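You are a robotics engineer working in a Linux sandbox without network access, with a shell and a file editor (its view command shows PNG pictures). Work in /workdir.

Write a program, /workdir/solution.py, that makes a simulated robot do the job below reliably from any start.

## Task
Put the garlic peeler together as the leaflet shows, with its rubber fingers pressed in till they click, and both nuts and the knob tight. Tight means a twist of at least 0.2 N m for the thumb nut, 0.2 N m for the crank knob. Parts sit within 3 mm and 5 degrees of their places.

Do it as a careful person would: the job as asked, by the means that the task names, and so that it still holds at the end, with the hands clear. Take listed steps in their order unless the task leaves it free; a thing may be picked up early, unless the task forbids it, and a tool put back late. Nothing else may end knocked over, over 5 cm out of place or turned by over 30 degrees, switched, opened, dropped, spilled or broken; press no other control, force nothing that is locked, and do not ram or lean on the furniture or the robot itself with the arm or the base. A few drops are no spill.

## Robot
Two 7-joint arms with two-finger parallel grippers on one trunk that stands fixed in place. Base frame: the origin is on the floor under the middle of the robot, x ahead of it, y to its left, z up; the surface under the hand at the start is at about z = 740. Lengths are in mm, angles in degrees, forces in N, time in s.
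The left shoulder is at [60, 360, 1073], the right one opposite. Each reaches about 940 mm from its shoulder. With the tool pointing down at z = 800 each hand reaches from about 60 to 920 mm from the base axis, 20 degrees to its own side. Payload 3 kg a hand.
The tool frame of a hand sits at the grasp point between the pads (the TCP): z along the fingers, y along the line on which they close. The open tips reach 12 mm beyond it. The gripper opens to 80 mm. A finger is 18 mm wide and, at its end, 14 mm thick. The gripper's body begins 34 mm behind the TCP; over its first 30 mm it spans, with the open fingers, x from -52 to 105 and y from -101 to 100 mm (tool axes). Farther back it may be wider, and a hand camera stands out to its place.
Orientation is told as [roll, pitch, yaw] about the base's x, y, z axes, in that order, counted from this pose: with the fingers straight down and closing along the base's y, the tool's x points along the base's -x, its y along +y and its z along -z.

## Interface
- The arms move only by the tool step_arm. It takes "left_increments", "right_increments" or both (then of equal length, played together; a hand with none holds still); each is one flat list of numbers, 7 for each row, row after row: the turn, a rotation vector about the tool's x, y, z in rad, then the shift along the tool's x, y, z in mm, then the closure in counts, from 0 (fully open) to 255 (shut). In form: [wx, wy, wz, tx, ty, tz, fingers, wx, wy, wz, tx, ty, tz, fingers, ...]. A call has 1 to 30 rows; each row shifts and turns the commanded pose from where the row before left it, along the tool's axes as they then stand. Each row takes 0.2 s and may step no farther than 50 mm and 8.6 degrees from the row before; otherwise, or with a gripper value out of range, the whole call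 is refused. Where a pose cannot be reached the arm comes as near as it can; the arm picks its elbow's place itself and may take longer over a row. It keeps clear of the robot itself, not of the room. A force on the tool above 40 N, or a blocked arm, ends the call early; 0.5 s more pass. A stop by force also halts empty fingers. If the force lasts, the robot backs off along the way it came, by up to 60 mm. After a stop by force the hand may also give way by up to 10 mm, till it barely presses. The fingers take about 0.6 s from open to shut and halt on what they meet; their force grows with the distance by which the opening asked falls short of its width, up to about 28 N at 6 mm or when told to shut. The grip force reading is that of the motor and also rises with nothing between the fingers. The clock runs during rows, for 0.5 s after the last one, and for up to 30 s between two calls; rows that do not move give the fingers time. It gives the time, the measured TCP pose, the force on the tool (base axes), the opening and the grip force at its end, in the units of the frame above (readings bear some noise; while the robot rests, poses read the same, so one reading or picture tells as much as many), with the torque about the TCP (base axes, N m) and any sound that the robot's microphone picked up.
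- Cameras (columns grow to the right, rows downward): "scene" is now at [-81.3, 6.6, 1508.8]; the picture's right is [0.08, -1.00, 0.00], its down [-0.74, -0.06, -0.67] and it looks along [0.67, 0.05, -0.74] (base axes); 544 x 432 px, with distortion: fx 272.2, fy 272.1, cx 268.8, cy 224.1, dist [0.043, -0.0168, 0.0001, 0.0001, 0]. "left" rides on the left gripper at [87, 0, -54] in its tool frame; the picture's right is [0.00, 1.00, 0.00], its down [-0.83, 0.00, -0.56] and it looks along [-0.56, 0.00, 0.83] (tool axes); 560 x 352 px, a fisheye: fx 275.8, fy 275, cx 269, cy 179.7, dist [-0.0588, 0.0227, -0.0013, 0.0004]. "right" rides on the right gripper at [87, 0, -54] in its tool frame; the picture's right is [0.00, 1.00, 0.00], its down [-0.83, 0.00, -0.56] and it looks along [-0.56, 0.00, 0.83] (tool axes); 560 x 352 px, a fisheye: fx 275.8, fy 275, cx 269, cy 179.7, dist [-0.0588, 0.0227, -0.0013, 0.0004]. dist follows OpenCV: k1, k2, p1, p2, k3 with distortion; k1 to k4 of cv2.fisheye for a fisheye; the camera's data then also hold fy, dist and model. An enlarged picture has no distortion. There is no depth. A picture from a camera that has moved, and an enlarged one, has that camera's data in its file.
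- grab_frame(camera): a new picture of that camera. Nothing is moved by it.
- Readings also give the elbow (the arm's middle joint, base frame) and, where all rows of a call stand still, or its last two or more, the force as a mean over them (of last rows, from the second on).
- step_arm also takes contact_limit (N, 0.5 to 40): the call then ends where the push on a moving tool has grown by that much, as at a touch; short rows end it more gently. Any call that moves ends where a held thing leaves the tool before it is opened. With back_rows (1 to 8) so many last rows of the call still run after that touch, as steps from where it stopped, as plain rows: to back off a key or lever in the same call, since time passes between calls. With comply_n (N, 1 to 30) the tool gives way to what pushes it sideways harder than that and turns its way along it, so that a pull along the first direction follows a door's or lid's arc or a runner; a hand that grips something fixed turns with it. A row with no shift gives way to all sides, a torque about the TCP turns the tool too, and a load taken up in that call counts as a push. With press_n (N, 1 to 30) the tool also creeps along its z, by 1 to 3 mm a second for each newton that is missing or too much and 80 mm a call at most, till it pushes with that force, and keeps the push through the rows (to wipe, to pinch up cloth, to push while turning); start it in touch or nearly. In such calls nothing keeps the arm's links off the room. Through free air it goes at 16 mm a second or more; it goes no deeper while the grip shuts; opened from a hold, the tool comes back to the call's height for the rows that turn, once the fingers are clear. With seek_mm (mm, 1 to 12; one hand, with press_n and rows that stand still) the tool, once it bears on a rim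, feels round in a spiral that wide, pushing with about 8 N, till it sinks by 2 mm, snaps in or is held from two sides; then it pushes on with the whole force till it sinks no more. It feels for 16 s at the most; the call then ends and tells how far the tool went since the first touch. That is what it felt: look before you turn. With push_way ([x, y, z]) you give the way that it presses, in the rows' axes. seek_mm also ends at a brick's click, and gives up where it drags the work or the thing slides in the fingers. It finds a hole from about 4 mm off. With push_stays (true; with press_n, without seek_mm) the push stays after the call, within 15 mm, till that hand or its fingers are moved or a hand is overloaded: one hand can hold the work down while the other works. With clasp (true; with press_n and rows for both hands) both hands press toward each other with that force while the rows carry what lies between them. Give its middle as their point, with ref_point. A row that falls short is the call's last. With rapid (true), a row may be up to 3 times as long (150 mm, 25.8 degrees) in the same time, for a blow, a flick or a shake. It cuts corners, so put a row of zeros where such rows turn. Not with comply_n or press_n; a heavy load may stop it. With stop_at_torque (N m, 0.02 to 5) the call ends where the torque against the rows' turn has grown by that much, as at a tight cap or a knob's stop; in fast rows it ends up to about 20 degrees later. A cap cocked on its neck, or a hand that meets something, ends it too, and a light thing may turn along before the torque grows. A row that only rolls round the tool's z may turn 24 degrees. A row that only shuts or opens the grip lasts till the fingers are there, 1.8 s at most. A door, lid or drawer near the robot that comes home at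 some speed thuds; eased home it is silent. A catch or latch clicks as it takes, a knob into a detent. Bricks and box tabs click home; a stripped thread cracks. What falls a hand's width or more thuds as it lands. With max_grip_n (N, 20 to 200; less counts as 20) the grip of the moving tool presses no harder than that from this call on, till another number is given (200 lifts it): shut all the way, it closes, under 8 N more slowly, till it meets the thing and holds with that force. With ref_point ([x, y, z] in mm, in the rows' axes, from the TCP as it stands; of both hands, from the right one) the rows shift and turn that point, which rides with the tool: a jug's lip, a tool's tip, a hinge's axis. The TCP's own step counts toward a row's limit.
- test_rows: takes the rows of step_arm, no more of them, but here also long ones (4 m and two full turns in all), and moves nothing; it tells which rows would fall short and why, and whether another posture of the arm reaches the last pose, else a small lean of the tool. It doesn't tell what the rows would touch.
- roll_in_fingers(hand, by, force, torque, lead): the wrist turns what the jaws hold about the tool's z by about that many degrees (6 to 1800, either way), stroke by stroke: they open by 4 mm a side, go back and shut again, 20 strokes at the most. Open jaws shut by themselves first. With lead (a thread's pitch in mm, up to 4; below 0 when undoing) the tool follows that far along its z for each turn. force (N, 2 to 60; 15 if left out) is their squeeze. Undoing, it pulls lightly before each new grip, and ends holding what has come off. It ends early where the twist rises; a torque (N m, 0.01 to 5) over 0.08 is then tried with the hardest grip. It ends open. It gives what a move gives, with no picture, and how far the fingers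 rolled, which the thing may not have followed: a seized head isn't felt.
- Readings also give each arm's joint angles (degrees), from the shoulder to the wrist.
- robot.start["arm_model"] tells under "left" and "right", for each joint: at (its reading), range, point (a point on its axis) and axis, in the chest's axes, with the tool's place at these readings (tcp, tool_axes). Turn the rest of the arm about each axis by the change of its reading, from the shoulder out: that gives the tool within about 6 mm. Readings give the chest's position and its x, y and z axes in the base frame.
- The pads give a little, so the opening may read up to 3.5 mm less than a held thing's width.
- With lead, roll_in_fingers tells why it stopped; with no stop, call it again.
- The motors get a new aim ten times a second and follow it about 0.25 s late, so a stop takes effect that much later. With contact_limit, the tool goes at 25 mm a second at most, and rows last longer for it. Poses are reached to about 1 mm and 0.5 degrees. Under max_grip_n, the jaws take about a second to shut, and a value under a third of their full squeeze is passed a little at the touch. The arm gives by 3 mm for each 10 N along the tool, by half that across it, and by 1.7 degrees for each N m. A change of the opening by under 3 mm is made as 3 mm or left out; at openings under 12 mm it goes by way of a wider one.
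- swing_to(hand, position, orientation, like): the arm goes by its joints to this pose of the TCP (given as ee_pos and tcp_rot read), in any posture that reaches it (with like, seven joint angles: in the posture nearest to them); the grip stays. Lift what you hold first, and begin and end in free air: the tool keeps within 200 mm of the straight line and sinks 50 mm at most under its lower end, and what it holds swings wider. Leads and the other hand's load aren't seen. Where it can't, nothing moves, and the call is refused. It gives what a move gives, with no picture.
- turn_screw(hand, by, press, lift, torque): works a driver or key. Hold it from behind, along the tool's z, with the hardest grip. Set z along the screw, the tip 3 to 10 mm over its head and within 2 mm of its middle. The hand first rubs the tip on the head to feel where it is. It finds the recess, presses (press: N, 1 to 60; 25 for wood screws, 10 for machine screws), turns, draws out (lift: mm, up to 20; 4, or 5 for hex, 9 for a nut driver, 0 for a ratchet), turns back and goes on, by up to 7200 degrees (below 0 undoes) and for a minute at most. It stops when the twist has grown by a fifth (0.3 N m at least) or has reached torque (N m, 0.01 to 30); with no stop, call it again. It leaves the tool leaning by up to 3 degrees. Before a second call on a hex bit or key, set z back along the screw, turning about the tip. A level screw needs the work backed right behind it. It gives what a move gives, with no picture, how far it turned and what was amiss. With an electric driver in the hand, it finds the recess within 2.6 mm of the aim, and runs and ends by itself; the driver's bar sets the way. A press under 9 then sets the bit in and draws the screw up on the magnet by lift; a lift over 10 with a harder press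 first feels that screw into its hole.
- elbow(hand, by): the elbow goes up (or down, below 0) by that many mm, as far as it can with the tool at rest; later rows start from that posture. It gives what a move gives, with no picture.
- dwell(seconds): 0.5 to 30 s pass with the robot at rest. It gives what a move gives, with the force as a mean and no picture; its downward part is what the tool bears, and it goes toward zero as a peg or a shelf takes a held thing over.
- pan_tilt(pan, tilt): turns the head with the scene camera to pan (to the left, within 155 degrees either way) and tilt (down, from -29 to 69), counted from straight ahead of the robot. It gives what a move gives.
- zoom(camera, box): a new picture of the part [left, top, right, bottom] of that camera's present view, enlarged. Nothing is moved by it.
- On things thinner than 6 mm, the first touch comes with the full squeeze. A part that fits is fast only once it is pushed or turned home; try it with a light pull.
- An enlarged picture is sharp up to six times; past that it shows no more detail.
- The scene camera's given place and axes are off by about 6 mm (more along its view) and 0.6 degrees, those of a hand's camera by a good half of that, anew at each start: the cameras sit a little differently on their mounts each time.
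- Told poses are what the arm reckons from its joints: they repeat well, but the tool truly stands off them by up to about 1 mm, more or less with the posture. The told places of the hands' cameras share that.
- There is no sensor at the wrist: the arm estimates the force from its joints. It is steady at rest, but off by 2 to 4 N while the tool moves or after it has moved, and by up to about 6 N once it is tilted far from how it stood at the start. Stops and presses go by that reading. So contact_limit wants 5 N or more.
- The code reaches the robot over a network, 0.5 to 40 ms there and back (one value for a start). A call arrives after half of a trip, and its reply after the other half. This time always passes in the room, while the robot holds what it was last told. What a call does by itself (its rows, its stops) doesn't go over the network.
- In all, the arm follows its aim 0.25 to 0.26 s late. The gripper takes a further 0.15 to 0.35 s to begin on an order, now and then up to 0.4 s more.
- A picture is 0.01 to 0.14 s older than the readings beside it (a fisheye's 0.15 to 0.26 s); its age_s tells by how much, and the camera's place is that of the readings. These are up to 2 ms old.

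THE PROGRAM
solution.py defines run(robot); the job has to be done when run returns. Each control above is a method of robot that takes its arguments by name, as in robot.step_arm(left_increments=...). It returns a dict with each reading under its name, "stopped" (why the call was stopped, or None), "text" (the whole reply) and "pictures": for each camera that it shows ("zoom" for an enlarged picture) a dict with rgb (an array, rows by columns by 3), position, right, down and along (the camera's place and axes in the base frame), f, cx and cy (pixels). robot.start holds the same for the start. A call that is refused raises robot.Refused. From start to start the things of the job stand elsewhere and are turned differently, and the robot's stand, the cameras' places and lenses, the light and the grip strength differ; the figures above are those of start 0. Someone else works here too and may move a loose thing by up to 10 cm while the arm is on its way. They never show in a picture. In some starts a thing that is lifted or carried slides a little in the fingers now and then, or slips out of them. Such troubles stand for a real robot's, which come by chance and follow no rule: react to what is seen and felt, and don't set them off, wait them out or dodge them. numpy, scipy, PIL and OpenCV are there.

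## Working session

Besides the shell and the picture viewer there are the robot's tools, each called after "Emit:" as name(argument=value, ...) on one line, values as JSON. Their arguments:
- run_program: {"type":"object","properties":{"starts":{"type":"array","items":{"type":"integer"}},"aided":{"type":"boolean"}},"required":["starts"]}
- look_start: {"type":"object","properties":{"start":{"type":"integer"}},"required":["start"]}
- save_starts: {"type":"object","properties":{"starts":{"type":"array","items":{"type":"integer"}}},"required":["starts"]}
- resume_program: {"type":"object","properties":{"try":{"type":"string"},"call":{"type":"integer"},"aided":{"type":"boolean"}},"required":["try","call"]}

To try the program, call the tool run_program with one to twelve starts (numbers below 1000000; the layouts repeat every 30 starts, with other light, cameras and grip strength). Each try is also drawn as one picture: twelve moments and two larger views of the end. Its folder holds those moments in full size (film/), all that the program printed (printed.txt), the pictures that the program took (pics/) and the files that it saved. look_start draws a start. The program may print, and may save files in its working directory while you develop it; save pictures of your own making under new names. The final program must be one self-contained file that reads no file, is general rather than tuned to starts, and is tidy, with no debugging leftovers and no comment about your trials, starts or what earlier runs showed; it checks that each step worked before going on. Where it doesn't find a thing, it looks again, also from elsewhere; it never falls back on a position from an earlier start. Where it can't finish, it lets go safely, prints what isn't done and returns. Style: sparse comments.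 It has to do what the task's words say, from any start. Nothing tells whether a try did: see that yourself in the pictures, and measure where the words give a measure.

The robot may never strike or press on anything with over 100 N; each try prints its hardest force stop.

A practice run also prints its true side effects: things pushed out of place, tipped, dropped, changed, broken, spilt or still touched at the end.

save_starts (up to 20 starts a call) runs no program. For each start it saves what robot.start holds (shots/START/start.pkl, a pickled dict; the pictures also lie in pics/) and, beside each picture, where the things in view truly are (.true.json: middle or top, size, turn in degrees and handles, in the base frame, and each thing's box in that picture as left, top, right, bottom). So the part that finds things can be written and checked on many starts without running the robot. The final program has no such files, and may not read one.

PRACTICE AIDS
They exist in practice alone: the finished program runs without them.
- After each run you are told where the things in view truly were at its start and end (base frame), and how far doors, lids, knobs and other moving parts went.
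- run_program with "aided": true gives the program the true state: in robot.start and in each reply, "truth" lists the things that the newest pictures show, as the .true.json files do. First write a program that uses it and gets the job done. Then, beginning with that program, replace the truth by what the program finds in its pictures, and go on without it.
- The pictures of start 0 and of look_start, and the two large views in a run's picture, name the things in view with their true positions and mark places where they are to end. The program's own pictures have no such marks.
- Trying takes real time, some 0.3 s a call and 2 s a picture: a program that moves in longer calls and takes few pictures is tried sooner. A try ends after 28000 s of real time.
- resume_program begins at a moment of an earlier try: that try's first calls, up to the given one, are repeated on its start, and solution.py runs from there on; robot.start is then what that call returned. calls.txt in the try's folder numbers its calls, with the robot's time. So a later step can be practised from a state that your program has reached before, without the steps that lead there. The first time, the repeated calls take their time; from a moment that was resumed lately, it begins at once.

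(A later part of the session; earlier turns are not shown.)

```bash
cd /workdir; ls; ls src dev runs; wc -l src/*.py
```

```text
dev
mont.py
pics
runs
shots
solution.py
src
start0
v
dev:
cal0.pkl
e1.py
e2.py
e3.py
e4.py
e5.py
hook.py
mk.py
mk.sh
mount0.pkl
ov.py
pf.py
truth.py
tv.py
vis0.py
xlib.py

runs:
002_start0
003_start0
004_start0
005_start0
006_start0
007_start0
007_start13
007_start14
007_start15
007_start16
007_start17
007_start18
007_start2
007_start3
007_start6
007_start7
007_start8

src:
a_shapes.py
b_vision.py
c_survey.py
d_arm.py
e_plan.py
f_job.py
g_steps.py
  226 src/a_shapes.py
  212 src/b_vision.py
  172 src/c_survey.py
  268 src/d_arm.py
  101 src/e_plan.py
  215 src/f_job.py
  129 src/g_steps.py
 1323 total
```

```bash
cd /workdir; cat src/a_shapes.py src/b_vision.py
```

```text
"""Puts the garlic peeler together in the order of its leaflet.

Lengths are in mm and angles in degrees; poses are 4 x 4 matrices in the base frame.
"""
from collections import namedtuple

import cv2
import numpy as np
from scipy.optimize import least_squares
from scipy.spatial.transform import Rotation

TABLE = 740.0
UP = np.array([0.0, 0.0, 1.0])
inv = np.linalg.inv
norm = np.linalg.norm


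class Trouble(Exception):
    """A step did not work out."""


class Lost(Trouble):
    """A thing is not where it was."""

    def __init__(self, thing, what):
        super().__init__(f'the {thing.kind} {what}')
        self.thing = thing


# ---------------------------------------------------------------- geometry

def shift(x=0.0, y=0.0, z=0.0):
    T = np.eye(4)
    T[:3, 3] = x, y, z
    return T


def spin(vector):
    T = np.eye(4)
    T[:3, :3] = Rotation.from_rotvec(vector, degrees=True).as_matrix()
    return T


def turn(axis, angle):
    return spin(np.eye(3)['xyz'.index(axis)] * angle)


def flat(x, y, z, yaw=0.0):
    return shift(x, y, z) @ turn('z', yaw)


def apply(T, points):
    return np.asarray(points, float) @ T[:3, :3].T + T[:3, 3]


def bearing(v):
    return np.degrees(np.arctan2(v[1], v[0]))


def wrap(angle, period=360.0):
    return (angle + period / 2) % period - period / 2


def lean(T):
    return np.degrees(np.arccos(np.clip(T[2, 2], -1, 1)))


def angle_between(A, B):
    return np.degrees(Rotation.from_matrix(A[:3, :3].T @ B[:3, :3]).magnitude())


def ring(r, z, x=0.0, y=0.0, lobes=0.0):
    a = np.linspace(0, 2 * np.pi, 12 * int(np.clip(2 + r / 5, 2, 8)), endpoint=False)
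    r = r - lobes * (1 - np.cos(6 * a)) / 2
    return np.column_stack([x + r * np.cos(a), y + r * np.sin(a), np.full(len(a), z)])


def hexagon(across, z):
    a = np.radians(60 * np.arange(6))
    r = across / np.sqrt(3)
    return np.column_stack([r * np.cos(a), r * np.sin(a), np.full(6, z)])


def oblong(hx, hy, z, cut=0.01):
    corner = [(hx, hy - cut), (hx - cut, hy), (cut - hx, hy), (-hx, hy - cut)]
    return np.array([(s * x, s * y, z) for s in (1, -1) for x, y in corner])


def stack(*outlines):
    return [np.vstack(pair) for pair in zip(outlines, outlines[1:])]


def lathe(profile, x=0.0, lobes=0.0):
    return stack(*[ring(r, z, x, lobes=lobes) for r, z in profile])


def sides(outline):
    return np.stack([outline, np.roll(outline, -1, 0)], 1)


class Shape:
    """What a camera sees of a thing: convex solids for its outline, and sharp edges."""

    def __init__(self, solids=(), edges=(), period=0):
        self.solids = list(solids)
        self.edges = np.concatenate([sides(e) for e in edges] + [np.zeros((0, 2, 3))])
        self.points = np.vstack(self.solids + [self.edges[:, 0]])
        self.centre = (self.points.min(0) + self.points.max(0)) / 2
        self.radius = norm(self.points - self.centre, axis=1).max()
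        self.period = period


# ---------------------------------------------------------------- the parts

POST = 98.0
HANDLE = 66.2
SHAFT_HOLE = 62.0
ROTOR_HOLES = [41.0 * np.array([np.cos(a), np.sin(a)]) for a in np.radians(60 * np.arange(6))]
BLOCK_HOLES = [(x, y) for x in (-70, -30, 10) for y in (-22, 22)]
STUD = [(4, 92), (4, 114.5), (3, 116)]
CRANK_SIDE = [(-12.7, 6.5), (-6.5, 12.6), (7, 12.6), (69, 8.8), (76, 3)]
CRANK_PLATE = np.array([(x, y, 10) for x, y in CRANK_SIDE] + [(x, -y, 10) for x, y in CRANK_SIDE[::-1]])
RIBS = [(r, z + dz) for z in (14.5, 20.5, 26.5, 32.5) for r, dz in ((6.3, -1.5), (7, 0), (6.3, 1.5))]

SHAPES = {
    'base': Shape(sum((lathe([(8, 60), (8, 92)] + STUD, x) for x in (-POST, POST)), []),
                  [oblong(115, 65, 14)] + [ring(r, z, x) for x in (-POST, POST)
                                           for r, z in ((8, 92), (3, 116))], 180),
    'boss': Shape([], [ring(14, 22), ring(11, 25), ring(3.25, 42)]),
    'stud': Shape(lathe(STUD), [ring(3, 116)]),
    'pan': Shape([], [ring(77, 22), ring(75.8, 22), ring(14.3, 2.5)]),
    'rotor': Shape([], [ring(61, 10), ring(13.9, 34.6), hexagon(12.6, 34.6)]
                   + [ring(4.22, 10, *h) for h in ROTOR_HOLES], 60),
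    'finger': Shape(lathe([(2.6, 0), (4, 2.5), (4, 8), (7.7, 8), (7.7, 11), (6.3, 11)] + RIBS
                          + [(6, 38), (4, 40)])),
    'shaft': Shape(lathe([(7, 15), (7, 64.2)])
                   + stack(hexagon(11.6, 64.2), hexagon(11.6, 73.7), hexagon(9.5, 75.2))
                   + lathe([(4, 75.2), (4, 86), (3, 87.5)]), [hexagon(9.5, 75.2), ring(3, 87.5)], 60),
    'drum': Shape([], [ring(68.3, 73), ring(64.8, 73)]),
    'bar': Shape([], [oblong(113.3, 18.7, 10, 3), ring(10.35, 10)]
                 + [ring(4.22, 10, x) for x in (-POST, POST)], 180),
    'nut': Shape(lathe([(14.1, 3), (14.1, 15), (13.3, 16)], lobes=2.6), [], 60),
    'bush': Shape(lathe([(10, 1), (10, 9), (14, 9), (14, 18)]), [ring(14, 18), ring(8.25, 18)]),
    'crank': Shape(lathe([(9.9, 16), (11.5, 36.2), (9, 44.3)], HANDLE),
                   [CRANK_PLATE, hexagon(12.2, 10), ring(9, 44.3, HANDLE)], 360),
    'knob': Shape(lathe([(14.4, 5), (14.4, 15.5), (13.4, 16.5)], lobes=2.8)
                  + lathe([(10.4, 15.5), (10.4, 18.7), (9, 19.4)]), [ring(9, 19.4)], 60),
    'block': Shape([], [oblong(90, 40, 20, 2.5)] + [ring(4.4, 20, *h) for h in BLOCK_HOLES], 360),
}


def box(hx, hy, low, high, x=0.0):
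    return x, hx, hy, 0.0, 0.0, low, high


def rod(r, low, high, x=0.0, bore=0.0):
    return x, 0.0, 0.0, bore, r, low, high


BODIES = {
    'base': [box(115, 65, 0, 14), rod(14, 14, 25), rod(5, 25, 42)]
            + [rod(r, low, high, x) for x in (-POST, POST) for r, low, high in ((8, 14, 92), (4, 92, 116))],
    'pan': [rod(70, 0, 2.5), rod(74, 2.5, 11, bore=68), rod(77, 11, 22, bore=71)],
    'rotor': [rod(61, 0, 10), rod(14, 10, 35)],
    'finger': [rod(4, 0, 8), rod(7.5, 8, 40)],
    'shaft': [rod(7, 0, 75), rod(4, 75, 88)],
    'drum': [rod(68.3, 0, 73, bore=64)],
    'bar': [box(113.5, 19, 0, 10)],
    'rails': [box(5, 28, 0, 18, x) for x in (-56, 56)],
    'nut': [rod(14, 0, 16)],
    'bush': [rod(10, 0, 9), rod(14, 9, 18)],
    'crank': [box(45, 12.6, 0, 10, 32), rod(11.5, 10, 48, HANDLE)],
    'knob': [rod(14.4, 0, 20)],
    'block': [box(90, 40, 0, 20)],
    'leaflet': [box(20, 240, 0, 305, 20)],
}


class Thing:
    """A part or an obstacle where it was last seen."""

    def __init__(self, kind, pose):
        self.kind = kind
        self.pose = pose
        self.shape = SHAPES.get(kind)
        self.body = np.array(BODIES[kind], float)
        self.fitted = False
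        self.riders = []
        self.solids = []
        cloud = []
        for x, hx, hy, bore, r, low, high in self.body:
            outlines = [ring(r, z, x) if r else oblong(hx, hy, z) + (x, 0, 0) for z in (low, high)]
            self.solids += [] if bore else stack(*outlines)
            cloud += [a + t * (b - a) for a, b in sides(outlines[0]) for t in np.arange(0, 1, 8 / norm(b - a))]
            cloud += list(outlines[1])
        self.cloud = np.array(cloud)
        self.radius = norm(self.cloud, axis=1).max()

    @property
    def place(self):
        return self.pose[:3, 3]

    def move(self, pose):
        for rider in self.riders:
            rider.move(pose @ inv(self.pose) @ rider.pose)
        self.pose = pose

    def distance(self, points):
        px, py, pz = apply(inv(self.pose), points).T[..., None]
        x, hx, hy, bore, r, low, high = self.body.T
        across = np.maximum(corner_distance(np.abs(px - x) - hx, np.abs(py) - hy) - r, bore - np.hypot(px - x, py))
        return corner_distance(across, np.maximum(low - pz, pz - high)).min(1)


def corner_distance(a, b):
    return np.hypot(np.maximum(a, 0), np.maximum(b, 0)) + np.minimum(np.maximum(a, b), 0)


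LYING = shift(z=20) @ turn('y', -91.7)


def resting(kind, x, y, yaw):
    """The pose of a thing as it is laid out on the table."""
    if kind == 'finger':
        return flat(x, y, TABLE + 7.4, yaw) @ inv(LYING)
    return flat(x, y, TABLE + (12 if kind == 'bar' else 0), yaw)


# ---------------------------------------------------------------- seeing

def hull_depth(hull, uv):
    """How far pixels lie inside a convex outline."""
    d = np.roll(hull, -1, 0) - hull
    d = d / np.maximum(norm(d, axis=1), 1e-9)[:, None]
    gap = uv[:, None] - hull
    return (d[:, 0] * gap[..., 1] - d[:, 1] * gap[..., 0]).min(1)


def camera_pose(picture):
    T = shift(*picture['position'])
    T[:3, :3] = np.column_stack([picture[k] for k in ('right', 'down', 'along')])
    return T


class Camera:
    def __init__(self, name):
        self.name = name
        self.mount = np.eye(4)


class View:
    """One undistorted picture. `blind` solids hide all they cover, `screens` what lies behind and below."""

    def __init__(self, picture, camera, blind=(), screens=()):
        self.rgb = np.asarray(picture['rgb'])
        self.camera = camera
        self.told = camera_pose(picture)
        self.f = picture['f']
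        self.centre = np.array([picture['cx'], picture['cy']])
        self.image = cv2.GaussianBlur(self.rgb.astype(np.float32), (0, 0), 1.0)
        self.blind = [self.cover(solid) for solid in blind]
        self.screens = [self.cover(solid) for solid in screens]
        self.screens = [cover for cover in self.screens if self.shows(cover[0])]

    @property
    def pose(self):
        return self.told @ self.camera.mount

    def project(self, points, pose=None):
        v = apply(inv(self.pose if pose is None else pose), points)
        return self.f * v[..., :2] / np.maximum(v[..., 2:], 1.0) + self.centre

    def scale(self, point):
        return self.f / max(apply(inv(self.pose), point)[2], 20.0)

    def inside(self, uv, margin=2):
        h, w = self.rgb.shape[:2]
        return ((uv >= margin) & (uv <= (w - 1 - margin, h - 1 - margin))).all(-1)

    def hull(self, points):
        uv = self.project(points)
        k = cv2.convexHull(uv.astype(np.float32), returnPoints=False)[:, 0]
        return points[k], uv[k]

    def shows(self, hull):
        return (hull.max(0) > 0).all() and (hull.min(0) < self.rgb.shape[1::-1]).all()

    def cover(self, solid):
        depth = apply(inv(self.pose), solid)[:, 2]
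        if depth.max() < 20:
            return np.full((3, 2), -99.0), 0.0, 0.0, 0.0
        return self.hull(solid)[1], -0.8 * self.scale(solid.mean(0)), depth.min(), solid[:, 2].max()

    def unhidden(self, points, uv):
        keep = self.inside(uv, 4)
        depth = apply(inv(self.pose), points)[:, 2]
        for hull, margin, _, _ in self.blind:
            keep &= hull_depth(hull, uv) < margin
        for hull, margin, near, top in self.screens:
            behind = keep & (depth > near) & (points[:, 2] < top - 2)
            keep[behind] = hull_depth(hull, uv[behind]) < margin
        return keep

    def outline(self, shape, T, count):
        """Points along the edges that should show, with their pixels and normals."""
        hulls = [self.hull(apply(T, s)) for s in shape.solids]
        lines = np.concatenate([apply(T, shape.edges)] + [sides(h) for h, _ in hulls])
        ends = self.project(lines)
        way = ends[:, 1] - ends[:, 0]
        length = norm(way, axis=1) + 1e-9
        total = np.cumsum(length)
        at = np.linspace(0, total[-1], 6 * count, endpoint=False)
        k = np.searchsorted(total, at, side='right')
        part = ((at - total[k] + length[k]) / length[k])[:, None]
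        points = lines[k, 0] + part * (lines[k, 1] - lines[k, 0])
        uv = self.project(points)
        keep = self.unhidden(points, uv)
        for _, hull in hulls:
            test = keep & (k >= len(shape.edges))
            keep[test] = hull_depth(hull, uv[test]) < 0.05
        keep = np.flatnonzero(keep)
        keep = keep[::max(1, len(keep) // count)]
        normal = way[k, ::-1] * (1, -1) / length[k, None]
        return points[keep], uv[keep], normal[keep]

    def edge_offsets(self, uv, normal, reach):
        """Distance to the best edge along each normal, and whether there is one."""
        s = np.arange(-reach - 1.5, reach + 1.6, 0.5)
        profile = 0.0
        for side in (-2, 0, 2):
            q = (uv + side * normal[:, ::-1] * (1, -1))[:, None] + s[:, None] * normal[:, None]
            profile = profile + cv2.remap(self.image, q.astype(np.float32), None, cv2.INTER_CUBIC,
                                          borderMode=cv2.BORDER_REPLICATE) / 3
        g = norm(profile[:, 4:] - profile[:, :-4], axis=2)
        s = s[3:-3]
        peak = (g[:, 1:-1] >= g[:, :-2]) & (g[:, 1:-1] >= g[:, 2:])
        k = np.argmax(peak * np.sqrt(g[:, 1:-1]) * np.exp(-0.5 * (s / reach) ** 2), 1)
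        i = np.arange(len(k))
        a, b, c = g[i, k], g[i, k + 1], g[i, k + 2]
        fine = np.clip(0.25 * (a - c) / np.minimum(a - 2 * b + c, -1e-6), -0.5, 0.5)
        return s[k] + fine, peak[i, k] & (b > 2.0 + 0.02 * profile.mean((1, 2)))

    def edge_field(self, blur):
        """Edge direction as a doubled angle, weighted by how clear the edge is."""
        image = np.log(cv2.GaussianBlur(self.image, (0, 0), max(0.5, blur / 2)) + 20)
        gx, gy = cv2.Sobel(image, -1, 1, 0), cv2.Sobel(image, -1, 0, 1)
        xx, yy, xy = (cv2.GaussianBlur((u * v).sum(2), (0, 0), max(0.5, blur * 0.7))
                      for u, v in ((gx, gx), (gy, gy), (gx, gy)))
        power = xx + yy + 8 * np.median(xx + yy)
        return np.pad(np.dstack([(xx - yy) / power, 2 * xy / power]), ((1, 1), (1, 1), (0, 0)))


def nudge(frame, x):
    return frame @ shift(*x[:3]) @ spin(x[3:]) @ inv(frame)


def search(view, shape, T, frame, span, sweep):
    """Best match within +-span along the frame's x and y and +-sweep about its z."""
    scale = view.scale(apply(T, shape.centre))
    step = max(0.6, shape.radius / 55, span / 22, 1.2 / scale)
    field = view.edge_field(step * scale * 0.6)
    grid = step * np.arange(-np.ceil(span / step), np.ceil(span / step) + 1)
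    grid = np.stack(np.meshgrid(grid, grid), -1).reshape(-1, 2)
    arm = norm(apply(inv(frame) @ T, shape.points)[:, :2], axis=1).max()
    best = (-np.inf, T)
    for a in np.linspace(-sweep, sweep, 2 * int(np.radians(sweep) * arm / (1.6 * step)) + 1):
        a = a if sweep * arm > 92 * step else 0.0
        U = nudge(frame, [0, 0, 0, 0, 0, a]) @ T
        points, uv, n = view.outline(shape, U, 110)
        if len(uv) < 20:
            continue
        J = np.stack([view.project(points + frame[:3, i]) - uv for i in (0, 1)])
        q = (uv + np.tensordot(grid, J, 1) + 1.5).astype(int)
        e = field[q[..., 1].clip(0, len(field) - 1), q[..., 0].clip(0, field.shape[1] - 1)]
        score = (e[..., 0] * (n[:, 0] ** 2 - n[:, 1] ** 2) + 2 * e[..., 1] * n[:, 0] * n[:, 1]).mean(1)
        k = np.argmax(score)
        if score[k] > best[0]:
            best = (score[k], nudge(frame, [*grid[k], 0, 0, 0, 0]) @ U)
    return best[1], step


def refine(views, shape, T, frame, slack, reach):
    """Fits the pose to the edges; slack is the freedom along and about the frame's axes."""
    x = np.zeros(6)
    prior = np.diag(1 / np.square(slack))
    share = 0.0
    for fraction in (1, 1, 0.6, 0.35, 0.2, 0, 0):
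        rows, gaps, shown = [], [], 0
        U = nudge(frame, x) @ T
        for view in views:
            points, uv, n = view.outline(shape, U, 260)
            if len(uv) < 20:
                continue
            scale = view.scale(points.mean(0))
            within = max(2.0, 0.25 * scale, fraction * reach * scale)
            gap, ok = view.edge_offsets(uv, n, within)
            J = [((view.project(apply(nudge(frame, d), points)) - uv) * n).sum(1) / 0.01
                 for d in 0.01 * np.eye(6)]
            rows.append(np.transpose(J)[ok] / (0.3 * within))
            gaps.append(gap[ok] / (0.3 * within))
            shown += len(uv)
        if not shown:
            return T, 0.0
        J, gap, dx = np.vstack(rows), np.concatenate(gaps), np.zeros(6)
        for _ in range(6):
            weighted = J.T / (1 + np.square(gap - J @ dx)) * 0.1
            dx = np.linalg.solve(weighted @ J + prior, weighted @ gap - prior @ x)
        x += dx
        share = np.sum(np.abs(gap - J @ dx) < 1.6) / shown
    return nudge(frame, x) @ T, share


def locate(view, shape, T, span, sweep, slack, frame=None):
    """Pose near T and the share of the thing's edges that were found there."""
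    frame = shift(*apply(T, shape.centre)) if frame is None else frame
    U, step = search(view, shape, T, frame, span, sweep)
    return refine([view], shape, U, frame, slack, 2 * step)


def calibrate(camera, sightings, known=None):
    """Finds the mount's error from poses seen: of one resting thing, or of things with known poses."""
    seen = [(view, shape.points[::4], view.project(apply(T, shape.points[::4])),
             view.scale(T[:3, 3])) for view, shape, T in sightings]
    first = sightings[0][2]
    spread = (4, 4, 6, 0.5, 0.5, 0.5, 30, 30, 0.4, 10)

    def pose(x):
        return flat(first[0, 3] + x[6], first[1, 3] + x[7], TABLE + x[8], bearing(first[:, 0]) + x[9])

    def misfit(x):
        mount = shift(*x[:3]) @ spin(x[3:6])
        gaps = [((view.project(apply(T, points), view.told @ mount) - uv) / scale).ravel() * 8 / np.sqrt(len(uv))
                for (view, points, uv, scale), T in zip(seen, known or [pose(x)] * len(seen))]
        return np.concatenate(gaps + [x / spread])

    found = least_squares(misfit, np.zeros(10))
    camera.mount = shift(*found.x[:3]) @ spin(found.x[3:6])
    return norm(found.fun[:-10]) / np.sqrt(len(seen)) / 8, pose(found.x)
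```

```bash
cd /workdir; cat src/c_survey.py src/d_arm.py
```

```text
# ---------------------------------------------------------------- finding things on the table

TABLE_TOP = (3.0, 3.0, 0.3, 0.01, 0.01, 10.0)
# colours, the height at which they show, and the patch they make: half length, half width, radius, bore
PATCHES = {
    'base': (('red',), 8, 115, 70, 0, 0),
    'bar': (('red',), 17, 113, 23, 0, 0),
    'block': (('wood',), 12, 90, 45, 0, 0),
    'rotor': (('white',), 8, 0, 0, 62, 0),
    'pan': (('grey',), 22, 0, 0, 77, 0),
    'drum': (('blue',), 70, 0, 0, 70, 63),
    'finger': (('orange',), 7, 12, 0, 7.5, 0),
    'knob': (('yellow',), 10, 0, 0, 15, 0),
    'bush': (('brass',), 11, 0, 0, 15, 0),
    'nut': (('black',), 8, 0, 0, 14, 0),
    'crank': (('wood',), 30, 0, 0, 12, 0),
}


def tones(image):
    """Logarithmic brightness, redness and blueness."""
    r, g, b = np.moveaxis(np.log(image + 4), -1, 0)
    return np.stack([g, r - g, b - g], -1)


def table_tone(views):
    seen = np.vstack([tones(view.image[::6, ::6]).reshape(-1, 3) for view in views])
    green = -seen[:, 1] - seen[:, 2]
    green[(seen[:, 1] > 0) | (seen[:, 2] > 0.06)] = -1
    return np.median(seen[green >= min(0.2, np.percentile(green, 90))], 0)


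def colour_masks(image, table):
    light, red, blue = np.moveaxis(tones(image) - table, -1, 0)
    plain = (red > 0.11) & (red < 0.33) & (blue > -0.08) & (blue < 0.3)
    golden = (red > 0.15) & (red < 0.56) & (blue < -0.55)
    return {
        'table': (np.abs(red) < 0.1) & (np.abs(blue) < 0.1) & (light > -0.55),
        'white': plain & (light > 0.12),
        'grey': plain & (light <= 0.12) & (light > -0.72),
        'black': (light <= -0.72) & (red > 0.05) & (red < 0.33) & (blue > -0.05),
        'red': (red > 0.8) & (blue > -0.2),
        'orange': (red > 0.63) & (blue < -0.3),
        'wood': (red > 0.36) & (red <= 0.63) & (blue < -0.14) & (blue > -0.45),
        'yellow': golden & (light > -0.15),
        'brass': golden & (light <= 0.05),
        'blue': (red < -0.2) & (blue > 0.35),
    }


class Chart:
    """The colours of several views, laid out on the table as seen from above."""
    STEP, FAR, LEFT, SIZE = 2.0, 1060.0, 800.0, (800, 470)

    def __init__(self, views):
        self.views = views
        tone = table_tone(views)
        self.masks = [colour_masks(view.image, tone) for view in views]
        for view, masks in zip(views, self.masks):
            for cover in view.blind:
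                self.blank(masks, cover[0], masks, 12)
        self.bare = self.level(['table'], 0) > 0.5
        wide = cv2.findNonZero(cv2.morphologyEx(self.bare.astype(np.uint8), cv2.MORPH_OPEN, np.ones((21, 21))))
        self.table = np.zeros(self.SIZE[::-1], np.uint8)
        if wide is not None:
            cv2.fillConvexPoly(self.table, cv2.convexHull(wide), 1)

    @staticmethod
    def blank(masks, hull, colours, margin):
        area = np.zeros(masks['table'].shape, np.uint8)
        corners = hull.round().clip(-3000, 3000).astype(np.int32)
        cv2.fillConvexPoly(area, corners, 1)
        cv2.polylines(area, [corners], True, 1, int(2 * margin + 1))
        for colour in colours:
            masks[colour] &= area == 0

    def points(self, cells, height):
        cells = np.asarray(cells, float)
        return np.stack(np.broadcast_arrays(self.FAR - self.STEP * cells[..., 1],
                                            self.LEFT - self.STEP * cells[..., 0], TABLE + height), -1)

    def on_table(self, points):
        cells = ((self.FAR, self.LEFT) - points[:, :2]) / self.STEP
        return self.table[tuple(cells.clip(0, np.subtract(self.table.shape, 1)).astype(int).T)].all()

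    def level(self, colours, height):
        origin, across, down = self.points([(0, 0), (1, 0), (0, 1)], height)
        out = np.zeros(self.SIZE[::-1], np.float32)
        for view, masks in zip(self.views, self.masks):
            K = np.array([[view.f, 0, view.centre[0]], [0, view.f, view.centre[1]], [0, 0, 1]])
            H = K @ view.pose[:3, :3].T @ np.column_stack([across - origin, down - origin, origin - view.pose[:3, 3]])
            mask = cv2.blur(np.any([masks[c] for c in colours], 0).astype(np.float32), (3, 3))
            out = np.maximum(out, cv2.warpPerspective(mask, H, self.SIZE, flags=cv2.WARP_INVERSE_MAP | 1))
        return out

    def erase(self, thing, spare=()):
        margin = 14 if thing.kind == 'leaflet' else 3
        for view, masks in zip(self.views, self.masks):
            for solid in thing.solids if thing.kind in ('base', 'leaflet') else [thing.cloud]:
                hull, _, near, _ = view.cover(apply(thing.pose, solid))
                if near > 20 and view.shows(hull):
                    self.blank(masks, hull, set(masks) - set(spare), margin * view.scale(thing.place))

    def leaflet(self):
        """The leaflet stands on the long near edge of the biggest white patch at the back."""
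        white = cv2.morphologyEx(self.level(['white', 'grey'], 1), cv2.MORPH_OPEN, np.ones((2, 2)))
        white = cv2.morphologyEx(white * cv2.dilate(self.level(['white'], 1), np.ones((9, 9))), cv2.MORPH_CLOSE,
                                 np.ones((5, 5)))
        white = cv2.morphologyEx(white, cv2.MORPH_OPEN, np.ones((13, 13)))
        patches = cv2.findContours((white > 0.5).astype(np.uint8), cv2.RETR_EXTERNAL, cv2.CHAIN_APPROX_SIMPLE)[0]
        for patch in sorted(patches, key=cv2.contourArea, reverse=True):
            corners = self.points(cv2.approxPolyDP(cv2.convexHull(patch), 4, True)[:, 0], 0)
            edges = [(a, b) for a, b in sides(corners) if abs(b[1] - a[1]) > 200]
            if edges and corners[:, 0].min() > 500:
                a, b = min(edges, key=lambda edge: edge[0][0] + edge[1][0])
                return Thing('leaflet', flat(*(a + b) / 2, wrap(bearing(b - a) + 90, 180)) @ turn('y', 28))
        return None

    def peak(self, kind):
        """Where the colours fill the kind's patch best, and how well."""
        colours, height, hx, hy, r, bore = PATCHES[kind]
        mask = self.level(colours, height)
        half = int((np.hypot(hx, hy) + r + 12) / self.STEP)
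        x, y = -self.STEP * np.mgrid[-half:half + 1, -half:half + 1]
        best = (0.0, np.zeros(3), 0.0)
        for yaw in np.arange(0, 180 if hx else 1, 6):
            c, s = np.cos(np.radians(yaw)), np.sin(np.radians(yaw))
            d = corner_distance(np.abs(c * x + s * y) - hx, np.abs(c * y - s * x) - hy) - r
            d = np.maximum(d, bore - np.hypot(x, y)) if bore else d
            patch, band = d <= 0, (d > 3) & (d < 10)
            score = cv2.filter2D(mask, -1, patch / patch.sum() - 0.7 * band / band.sum(), borderType=0)
            _, top, _, cell = cv2.minMaxLoc(score * cv2.erode(self.table, np.ones((7, 7))))
            best = max(best, (top, self.points(cell, 0), yaw), key=lambda b: b[0])
        return best

    def clearest(self, point):
        def off_centre(view):
            size = np.array(view.rgb.shape[1::-1])
            uv = view.project(point[None])
            return np.abs(uv / size - 0.5).max() + 1 - view.unhidden(point[None], uv)[0]
        return min(self.views, key=off_centre)

    def find(self, kind):
        """The best likeness of this kind that is not yet accounted for."""
        fill, (x, y, _), yaw = self.peak(kind)
        if fill < (0.2 if kind == 'finger' else 0.4):
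            return None
        shape, fits = SHAPES[kind], []
        sweep = {60: 30, 360: 180}.get(shape.period, 7) if PATCHES[kind][2] == 0 else 7
        for a in (0, 180) if kind in ('finger', 'block') else (0,):
            T = resting(kind, x, y, yaw + a) @ shift(x=-HANDLE if kind == 'crank' else 0)
            view = self.clearest(np.array([x, y, TABLE + 10]))
            fits.append(locate(view, shape, T, 9, sweep, TABLE_TOP, shift(x, y, TABLE)))
        thing = Thing(kind, max(fits, key=lambda fit: fit[1])[0])
        self.account(thing)
        return thing

    def account(self, thing):
        small = ['orange', 'yellow', 'brass'] if thing.radius > 50 and not thing.fitted else []
        for part in [thing] + belongings(thing):
            self.erase(part, small + ['black'] * (thing.kind == 'drum'))


def belongings(thing):
    """What stands with a thing as it is laid out."""
    if thing.kind == 'block':
        return [Thing('shaft', thing.pose @ flat(SHAFT_HOLE, 0, 6))]
    if thing.kind == 'bar' and not thing.fitted:
        return [Thing('rails', thing.pose @ shift(z=-12))]
    return []


# ---------------------------------------------------------------- moving

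def facing(yaw, pitch=0.0, roll=0.0):
    return turn('z', yaw) @ turn('y', pitch) @ turn('x', roll) @ np.diag([-1.0, 1.0, -1.0, 1.0])


def crust(low, high, step):
    axes = [np.linspace(a, b, int((b - a) / step) + 2) for a, b in zip(low, high)]
    grid = np.stack(np.meshgrid(*axes), -1).reshape(-1, 3)
    return grid[((grid == low) | (grid == high)).any(1)]


PALM = np.vstack([crust((-22, -101, -64), (22, 101, -34), 7), crust((-32, -101, -100), (32, 101, -64), 9),
                  crust((-53, -19, -88), (-22, 19, -39), 7), crust((22, -24, -90), (105, 24, -34), 7),
                  crust((-50, -95, -160), (50, 95, -100), 14), crust((-60, -60, -300), (60, 60, -160), 25)])
JAW = np.vstack([crust((-9, 0, -8), (9, 14, 12), 4), crust((-10.5, 0, -34), (10.5, 24, -12), 5)])


def jaws(opening):
    return [(JAW + (0, opening / 2, 0)) * (1, side, 1) for side in (1, -1)]


class Cell:
    """The robot and what is known of the table before it."""

    def __init__(self, robot):
        self.robot = robot
        self.reading = robot.start
        self.things = []
        self.scene = Camera('scene')
        self.arms = [Arm(self, 'left'), Arm(self, 'right')]

    def call(self, control, **arguments):
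        self.reading = getattr(self.robot, control)(**arguments)
        return self.reading

    def zoom(self, camera, low, high):
        reply = self.robot.zoom(camera=camera.name, box=[float(v) for v in (*low, *high)])
        return reply['pictures']['zoom']

    def all(self, kind):
        return [thing for thing in self.things if thing.kind == kind]

    def gap(self, points, ignore=()):
        """The distance from the points to the nearest thing, up to 30."""
        gap = 30.0
        for thing in self.things:
            if thing not in ignore:
                near = points[np.square(points - thing.place).sum(1) < (thing.radius + gap) ** 2]
                gap = min(gap, thing.distance(near).min()) if len(near) else gap
        return gap

    def clearance(self, tool, opening, ignore=(), gripped=None):
        palm, tips = apply(tool, PALM), apply(tool, np.vstack(jaws(opening)))
        if tips[:, 2].min() < TABLE + 0.5:
            return -1.0
        return min(self.gap(palm, ignore) - 2, palm[:, 2].min() - TABLE, self.gap(tips, (*ignore, gripped)))


class Arm:
    def __init__(self, cell, side):
        self.cell, self.side = cell, side
        self.sign = 1 if side == 'left' else -1
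        start = cell.robot.start
        model = start['arm_model'][side]
        self.lens = start['pictures'][side]
        self.camera = Camera(side)
        self.eyes = [inv(self.pose) @ camera_pose(self.lens)]
        self.zero, self.limits, self.axes = (np.array(model[k], float) for k in ('at', 'range', 'axis'))
        self.pivots = np.array(model['point']) + start['chest position']
        self.home = self.aim = self.pose
        self.counts = 0
        self.load = self.hold = None
        self.girth = 0.0
        self.parked = False

    def read(self, name):
        return self.cell.reading[f'{self.side}_{name}']

    @property
    def pose(self):
        roll, pitch, yaw = self.read('tcp_rot')
        return shift(*self.read('ee_pos')) @ facing(yaw, pitch, roll)

    @property
    def width(self):
        return self.read('grip_width')

    @property
    def other(self):
        return self.cell.arms[self.side == 'left']

    @property
    def eye(self):
        return np.mean(self.eyes, 0)

    def coordinates(self, T):
        """Radius and azimuth from the shoulder, height, tilt, and the wrist's twist from mid-range."""
        x, y, _ = T[:3, 3] - self.pivots[0]
        axis = np.cross(T[:3, 2], UP)
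        tilt = axis / max(norm(axis), 1e-9) * (180 - lean(T))
        azimuth = bearing((x, y))
        twist = wrap(bearing(-(spin(-tilt) @ T)[:3, 0]) - azimuth + 45 * self.sign)
        return np.array([np.hypot(x, y), azimuth, T[2, 3], tilt[0], tilt[1], twist])

    def from_coordinates(self, c):
        x, y, _ = self.pivots[0] + turn('z', c[1])[:3, 0] * c[0]
        return shift(x, y, c[2]) @ spin([c[3], c[4], 0]) @ facing(c[5] + c[1] - 45 * self.sign)

    def strain(self, goal):
        """How near its limits the arm is in a pose: 0 at ease, infinite out of reach."""
        radius, azimuth, _, _, _, twist = self.coordinates(goal)
        if abs(twist) > 155 or norm(apply(goal, (0, 0, -207)) - self.pivots[0]) > 815:
            return np.inf
        q = np.array([-self.sign * azimuth, (radius - 520) / 6, 0, 200 - radius / 6, 0, 55, self.sign * twist - 45])
        weights = np.array([1, 1, 0.1, 1, 1, 1, 1])
        for _ in range(16):
            T, axes, pivots = np.eye(4), [], []
            for angle, axis, pivot in zip(q - self.zero, self.axes, self.pivots):
                axes.append(T[:3, :3] @ axis)
                pivots.append(apply(T, pivot))
                T = T @ shift(*pivot) @ spin(axis * angle) @ shift(*-pivot)
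            T = T @ self.home
            error = np.r_[goal[:3, 3] - T[:3, 3], 200 * Rotation.from_matrix(goal[:3, :3] @ T[:3, :3].T).as_rotvec()]
            if norm(error) < 1:
                room = np.abs(self.limits.T - q).min(0) - (0, 0, 0, 30, 0, 0, 0) * np.array(q[3] < 90)
                return np.sum(np.square(np.maximum(0, 1 - room / 35))) + 0.2 * (twist / 150) ** 2
            J = np.vstack([np.cross(axes, T[:3, 3] - pivots).T, 200 * np.transpose(axes)])
            step = np.degrees(weights * (J.T @ np.linalg.solve(J * weights @ J.T + 30 * np.eye(6), error)))
            q = np.clip(q + step / max(1, np.abs(step).max() / 25), self.limits[:, 0] + 5, self.limits[:, 1] - 5)
        return np.inf

    def play(self, poses, rest=0, **options):
        """Runs through the poses; tells whether it got to the end."""
        self.parked = False
        poses = list(poses)
        poses += [poses[-1] if poses else self.aim] * rest
        for k in range(0, len(poses), 30):
            rows = []
            for T in poses[k:k + 30]:
                step, self.aim = inv(self.aim) @ T, T
                rows += [*Rotation.from_matrix(step[:3, :3]).as_rotvec(), *step[:3, 3], self.counts]
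            reply = self.cell.call('step_arm', **{self.side + '_increments': [float(v) for v in rows]}, **options)
            if reply['stopped']:
                self.aim = self.pose
                self.check_load()
                return False
        self.check_load()
        return True

    def check_load(self):
        if self.load and self.width < self.girth - 5:
            thing, self.load = self.load, None
            raise Lost(thing, 'slipped out of the fingers')

    def arc(self, start, goal, stride):
        a, b = self.coordinates(start), self.coordinates(goal)
        d = b - a
        length = np.hypot(norm(d[[0, 2]]), np.radians(d[1]) * max(a[0], b[0]))
        count = int(max(length / stride, np.hypot(norm(d[3:5]), d[1] + d[5]) / 7.5)) + 1
        return [self.from_coordinates(a + d * (k + 1) / count) for k in range(count)]

    def slide(self, way, stride=20.0, rest=2, **options):
        count = int(norm(way) / stride) + 1
        return self.play([shift(*np.multiply(way, (k + 1) / count)) @ self.aim for k in range(count)], rest, **options)

    def glide(self, goal, stride=20.0, rest=3, **options):
        self.aim = self.pose
        return self.play(self.arc(self.aim, goal, stride), rest, **options)

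    def trim(self, goal, point=(0, 0, 0)):
        """Works off what the joints' friction leaves of the way to the goal."""
        for _ in range(4):
            error = apply(goal, point) - apply(self.pose, point)
            if norm(error[:2]) < 0.25 and abs(error[2]) < 0.7:
                return
            self.slide(error * 0.9)

    def room(self, tool):
        ignore = [self.load] if self.load else []
        gap = self.cell.clearance(tool, self.width, ignore)
        if self.load:
            points = apply(tool @ self.hold, self.load.cloud)
            gap = min(gap, self.cell.gap(points, ignore), points[:, 2].min() - TABLE)
        return gap

    def travel(self, goal):
        """Goes to the goal by the lowest way that is clear."""
        start = self.aim = self.pose
        top = max(start[2, 3], goal[2, 3])
        routes = [[goal]]
        for height in np.arange(top, 1130, 30):
            a, b = shift(z=height - start[2, 3]) @ start, shift(z=height - goal[2, 3]) @ goal
            routes += [[a, b, goal], [a, shift(x=-100) @ a, shift(x=-100) @ b, b, goal]]
        for route in routes:
            legs = list(zip([start] + route, route))
            checked = legs if len(legs) == 1 else legs[1:-1]
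            need = min(14, 0.7 * self.room(checked[0][0]), 0.7 * self.room(checked[-1][1]))
            if (need > 6 or len(legs) == 1) and all(self.room(T) > max(need, 3)
                                                    for a, b in checked for T in self.arc(a, b, 20)):
                break
        else:
            raise Trouble(f'the {self.side} arm has no clear way')
        path = []
        for a, b in legs:
            if norm(a - b) > 0.01:
                path += self.arc(a, b, 36 if self.load else 46) + [b]
        if not self.play(path, 3):
            raise Trouble(f'the {self.side} arm was stopped on its way: {self.cell.reading["stopped"]}')
        for attempt in range(3):
            if norm(self.pose[:3, 3] - goal[:3, 3]) < 3 and angle_between(self.pose, goal) < 1.5:
                return
            self.glide(goal)
        raise Trouble(f'the {self.side} arm falls short')

    def park(self):
        if not self.parked:
            self.travel(shift(250, 700 * self.sign, 1100) @ facing(30 * self.sign))
            self.parked = True

    def open(self, opening, wait=True):
        self.load = None
        self.counts = int(round(255 * (1 - opening / 80)))
        if wait:
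            self.play([], 1)

    def shut(self):
        self.counts = 255
        self.play([], 1)
        self.play([], 2)
        self.girth = self.width

    def view(self, picture, tool, subject):
        blind = [apply(tool, jaw) for jaw in jaws(self.width)]
        if self.load and self.load is not subject:
            blind += [apply(tool @ self.hold, solid) for solid in self.load.solids]
        if not self.other.parked:
            blind += [apply(self.other.pose, jaw) for jaw in jaws(self.other.width)]
        screens = [apply(tool @ self.hold if thing is self.load else thing.pose, solid) for thing in self.cell.things
                   if thing.kind != 'leaflet' and (thing is subject or not self.load or subject is not self.load)
                   for solid in thing.solids if thing is not subject or not thing.shape.solids]
        return View(picture, self.camera, blind, screens)

    def preview(self, tool, subject):
        right, down, along, position = (tool @ self.eye)[:3].T
        picture = dict(rgb=np.zeros((70, 130, 3)), position=position, right=right, down=down, along=along,
                       f=44.0, cx=65.0, cy=35.0)
        return self.view(picture, tool, subject)

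    def look(self, points, margin, subject):
        """An enlarged picture of the points."""
        lens = self.lens
        v = apply(inv(self.pose @ self.eye), points)
        r = np.maximum(norm(v[:, :2], axis=1), 1e-6)
        theta = np.minimum(np.arctan2(r, v[:, 2]), 1.3)
        bent = theta * np.polyval([*lens['dist'][::-1], 1], theta ** 2)
        uv = (lens['cx'], lens['cy']) + lens['f'] * v[:, :2] * (bent / r)[:, None]
        size = np.array(lens['rgb'].shape[1::-1])
        uv = np.clip(uv, (50, 0), size - (50, 0))
        half = max(47, np.ptp(uv, axis=0).max() / 2 + margin * lens['f'] / norm(v, axis=1).mean())
        half = np.minimum(half, size / 2 - (50, 0))
        middle = np.clip((uv.min(0) + uv.max(0)) / 2, half, size - half)
        picture = self.cell.zoom(self.camera, middle - half, middle + half)
        self.eyes.append(inv(self.pose) @ camera_pose(picture))
        tool = camera_pose(picture) @ inv(self.eye)
        return self.view(picture, tool, subject), tool
```

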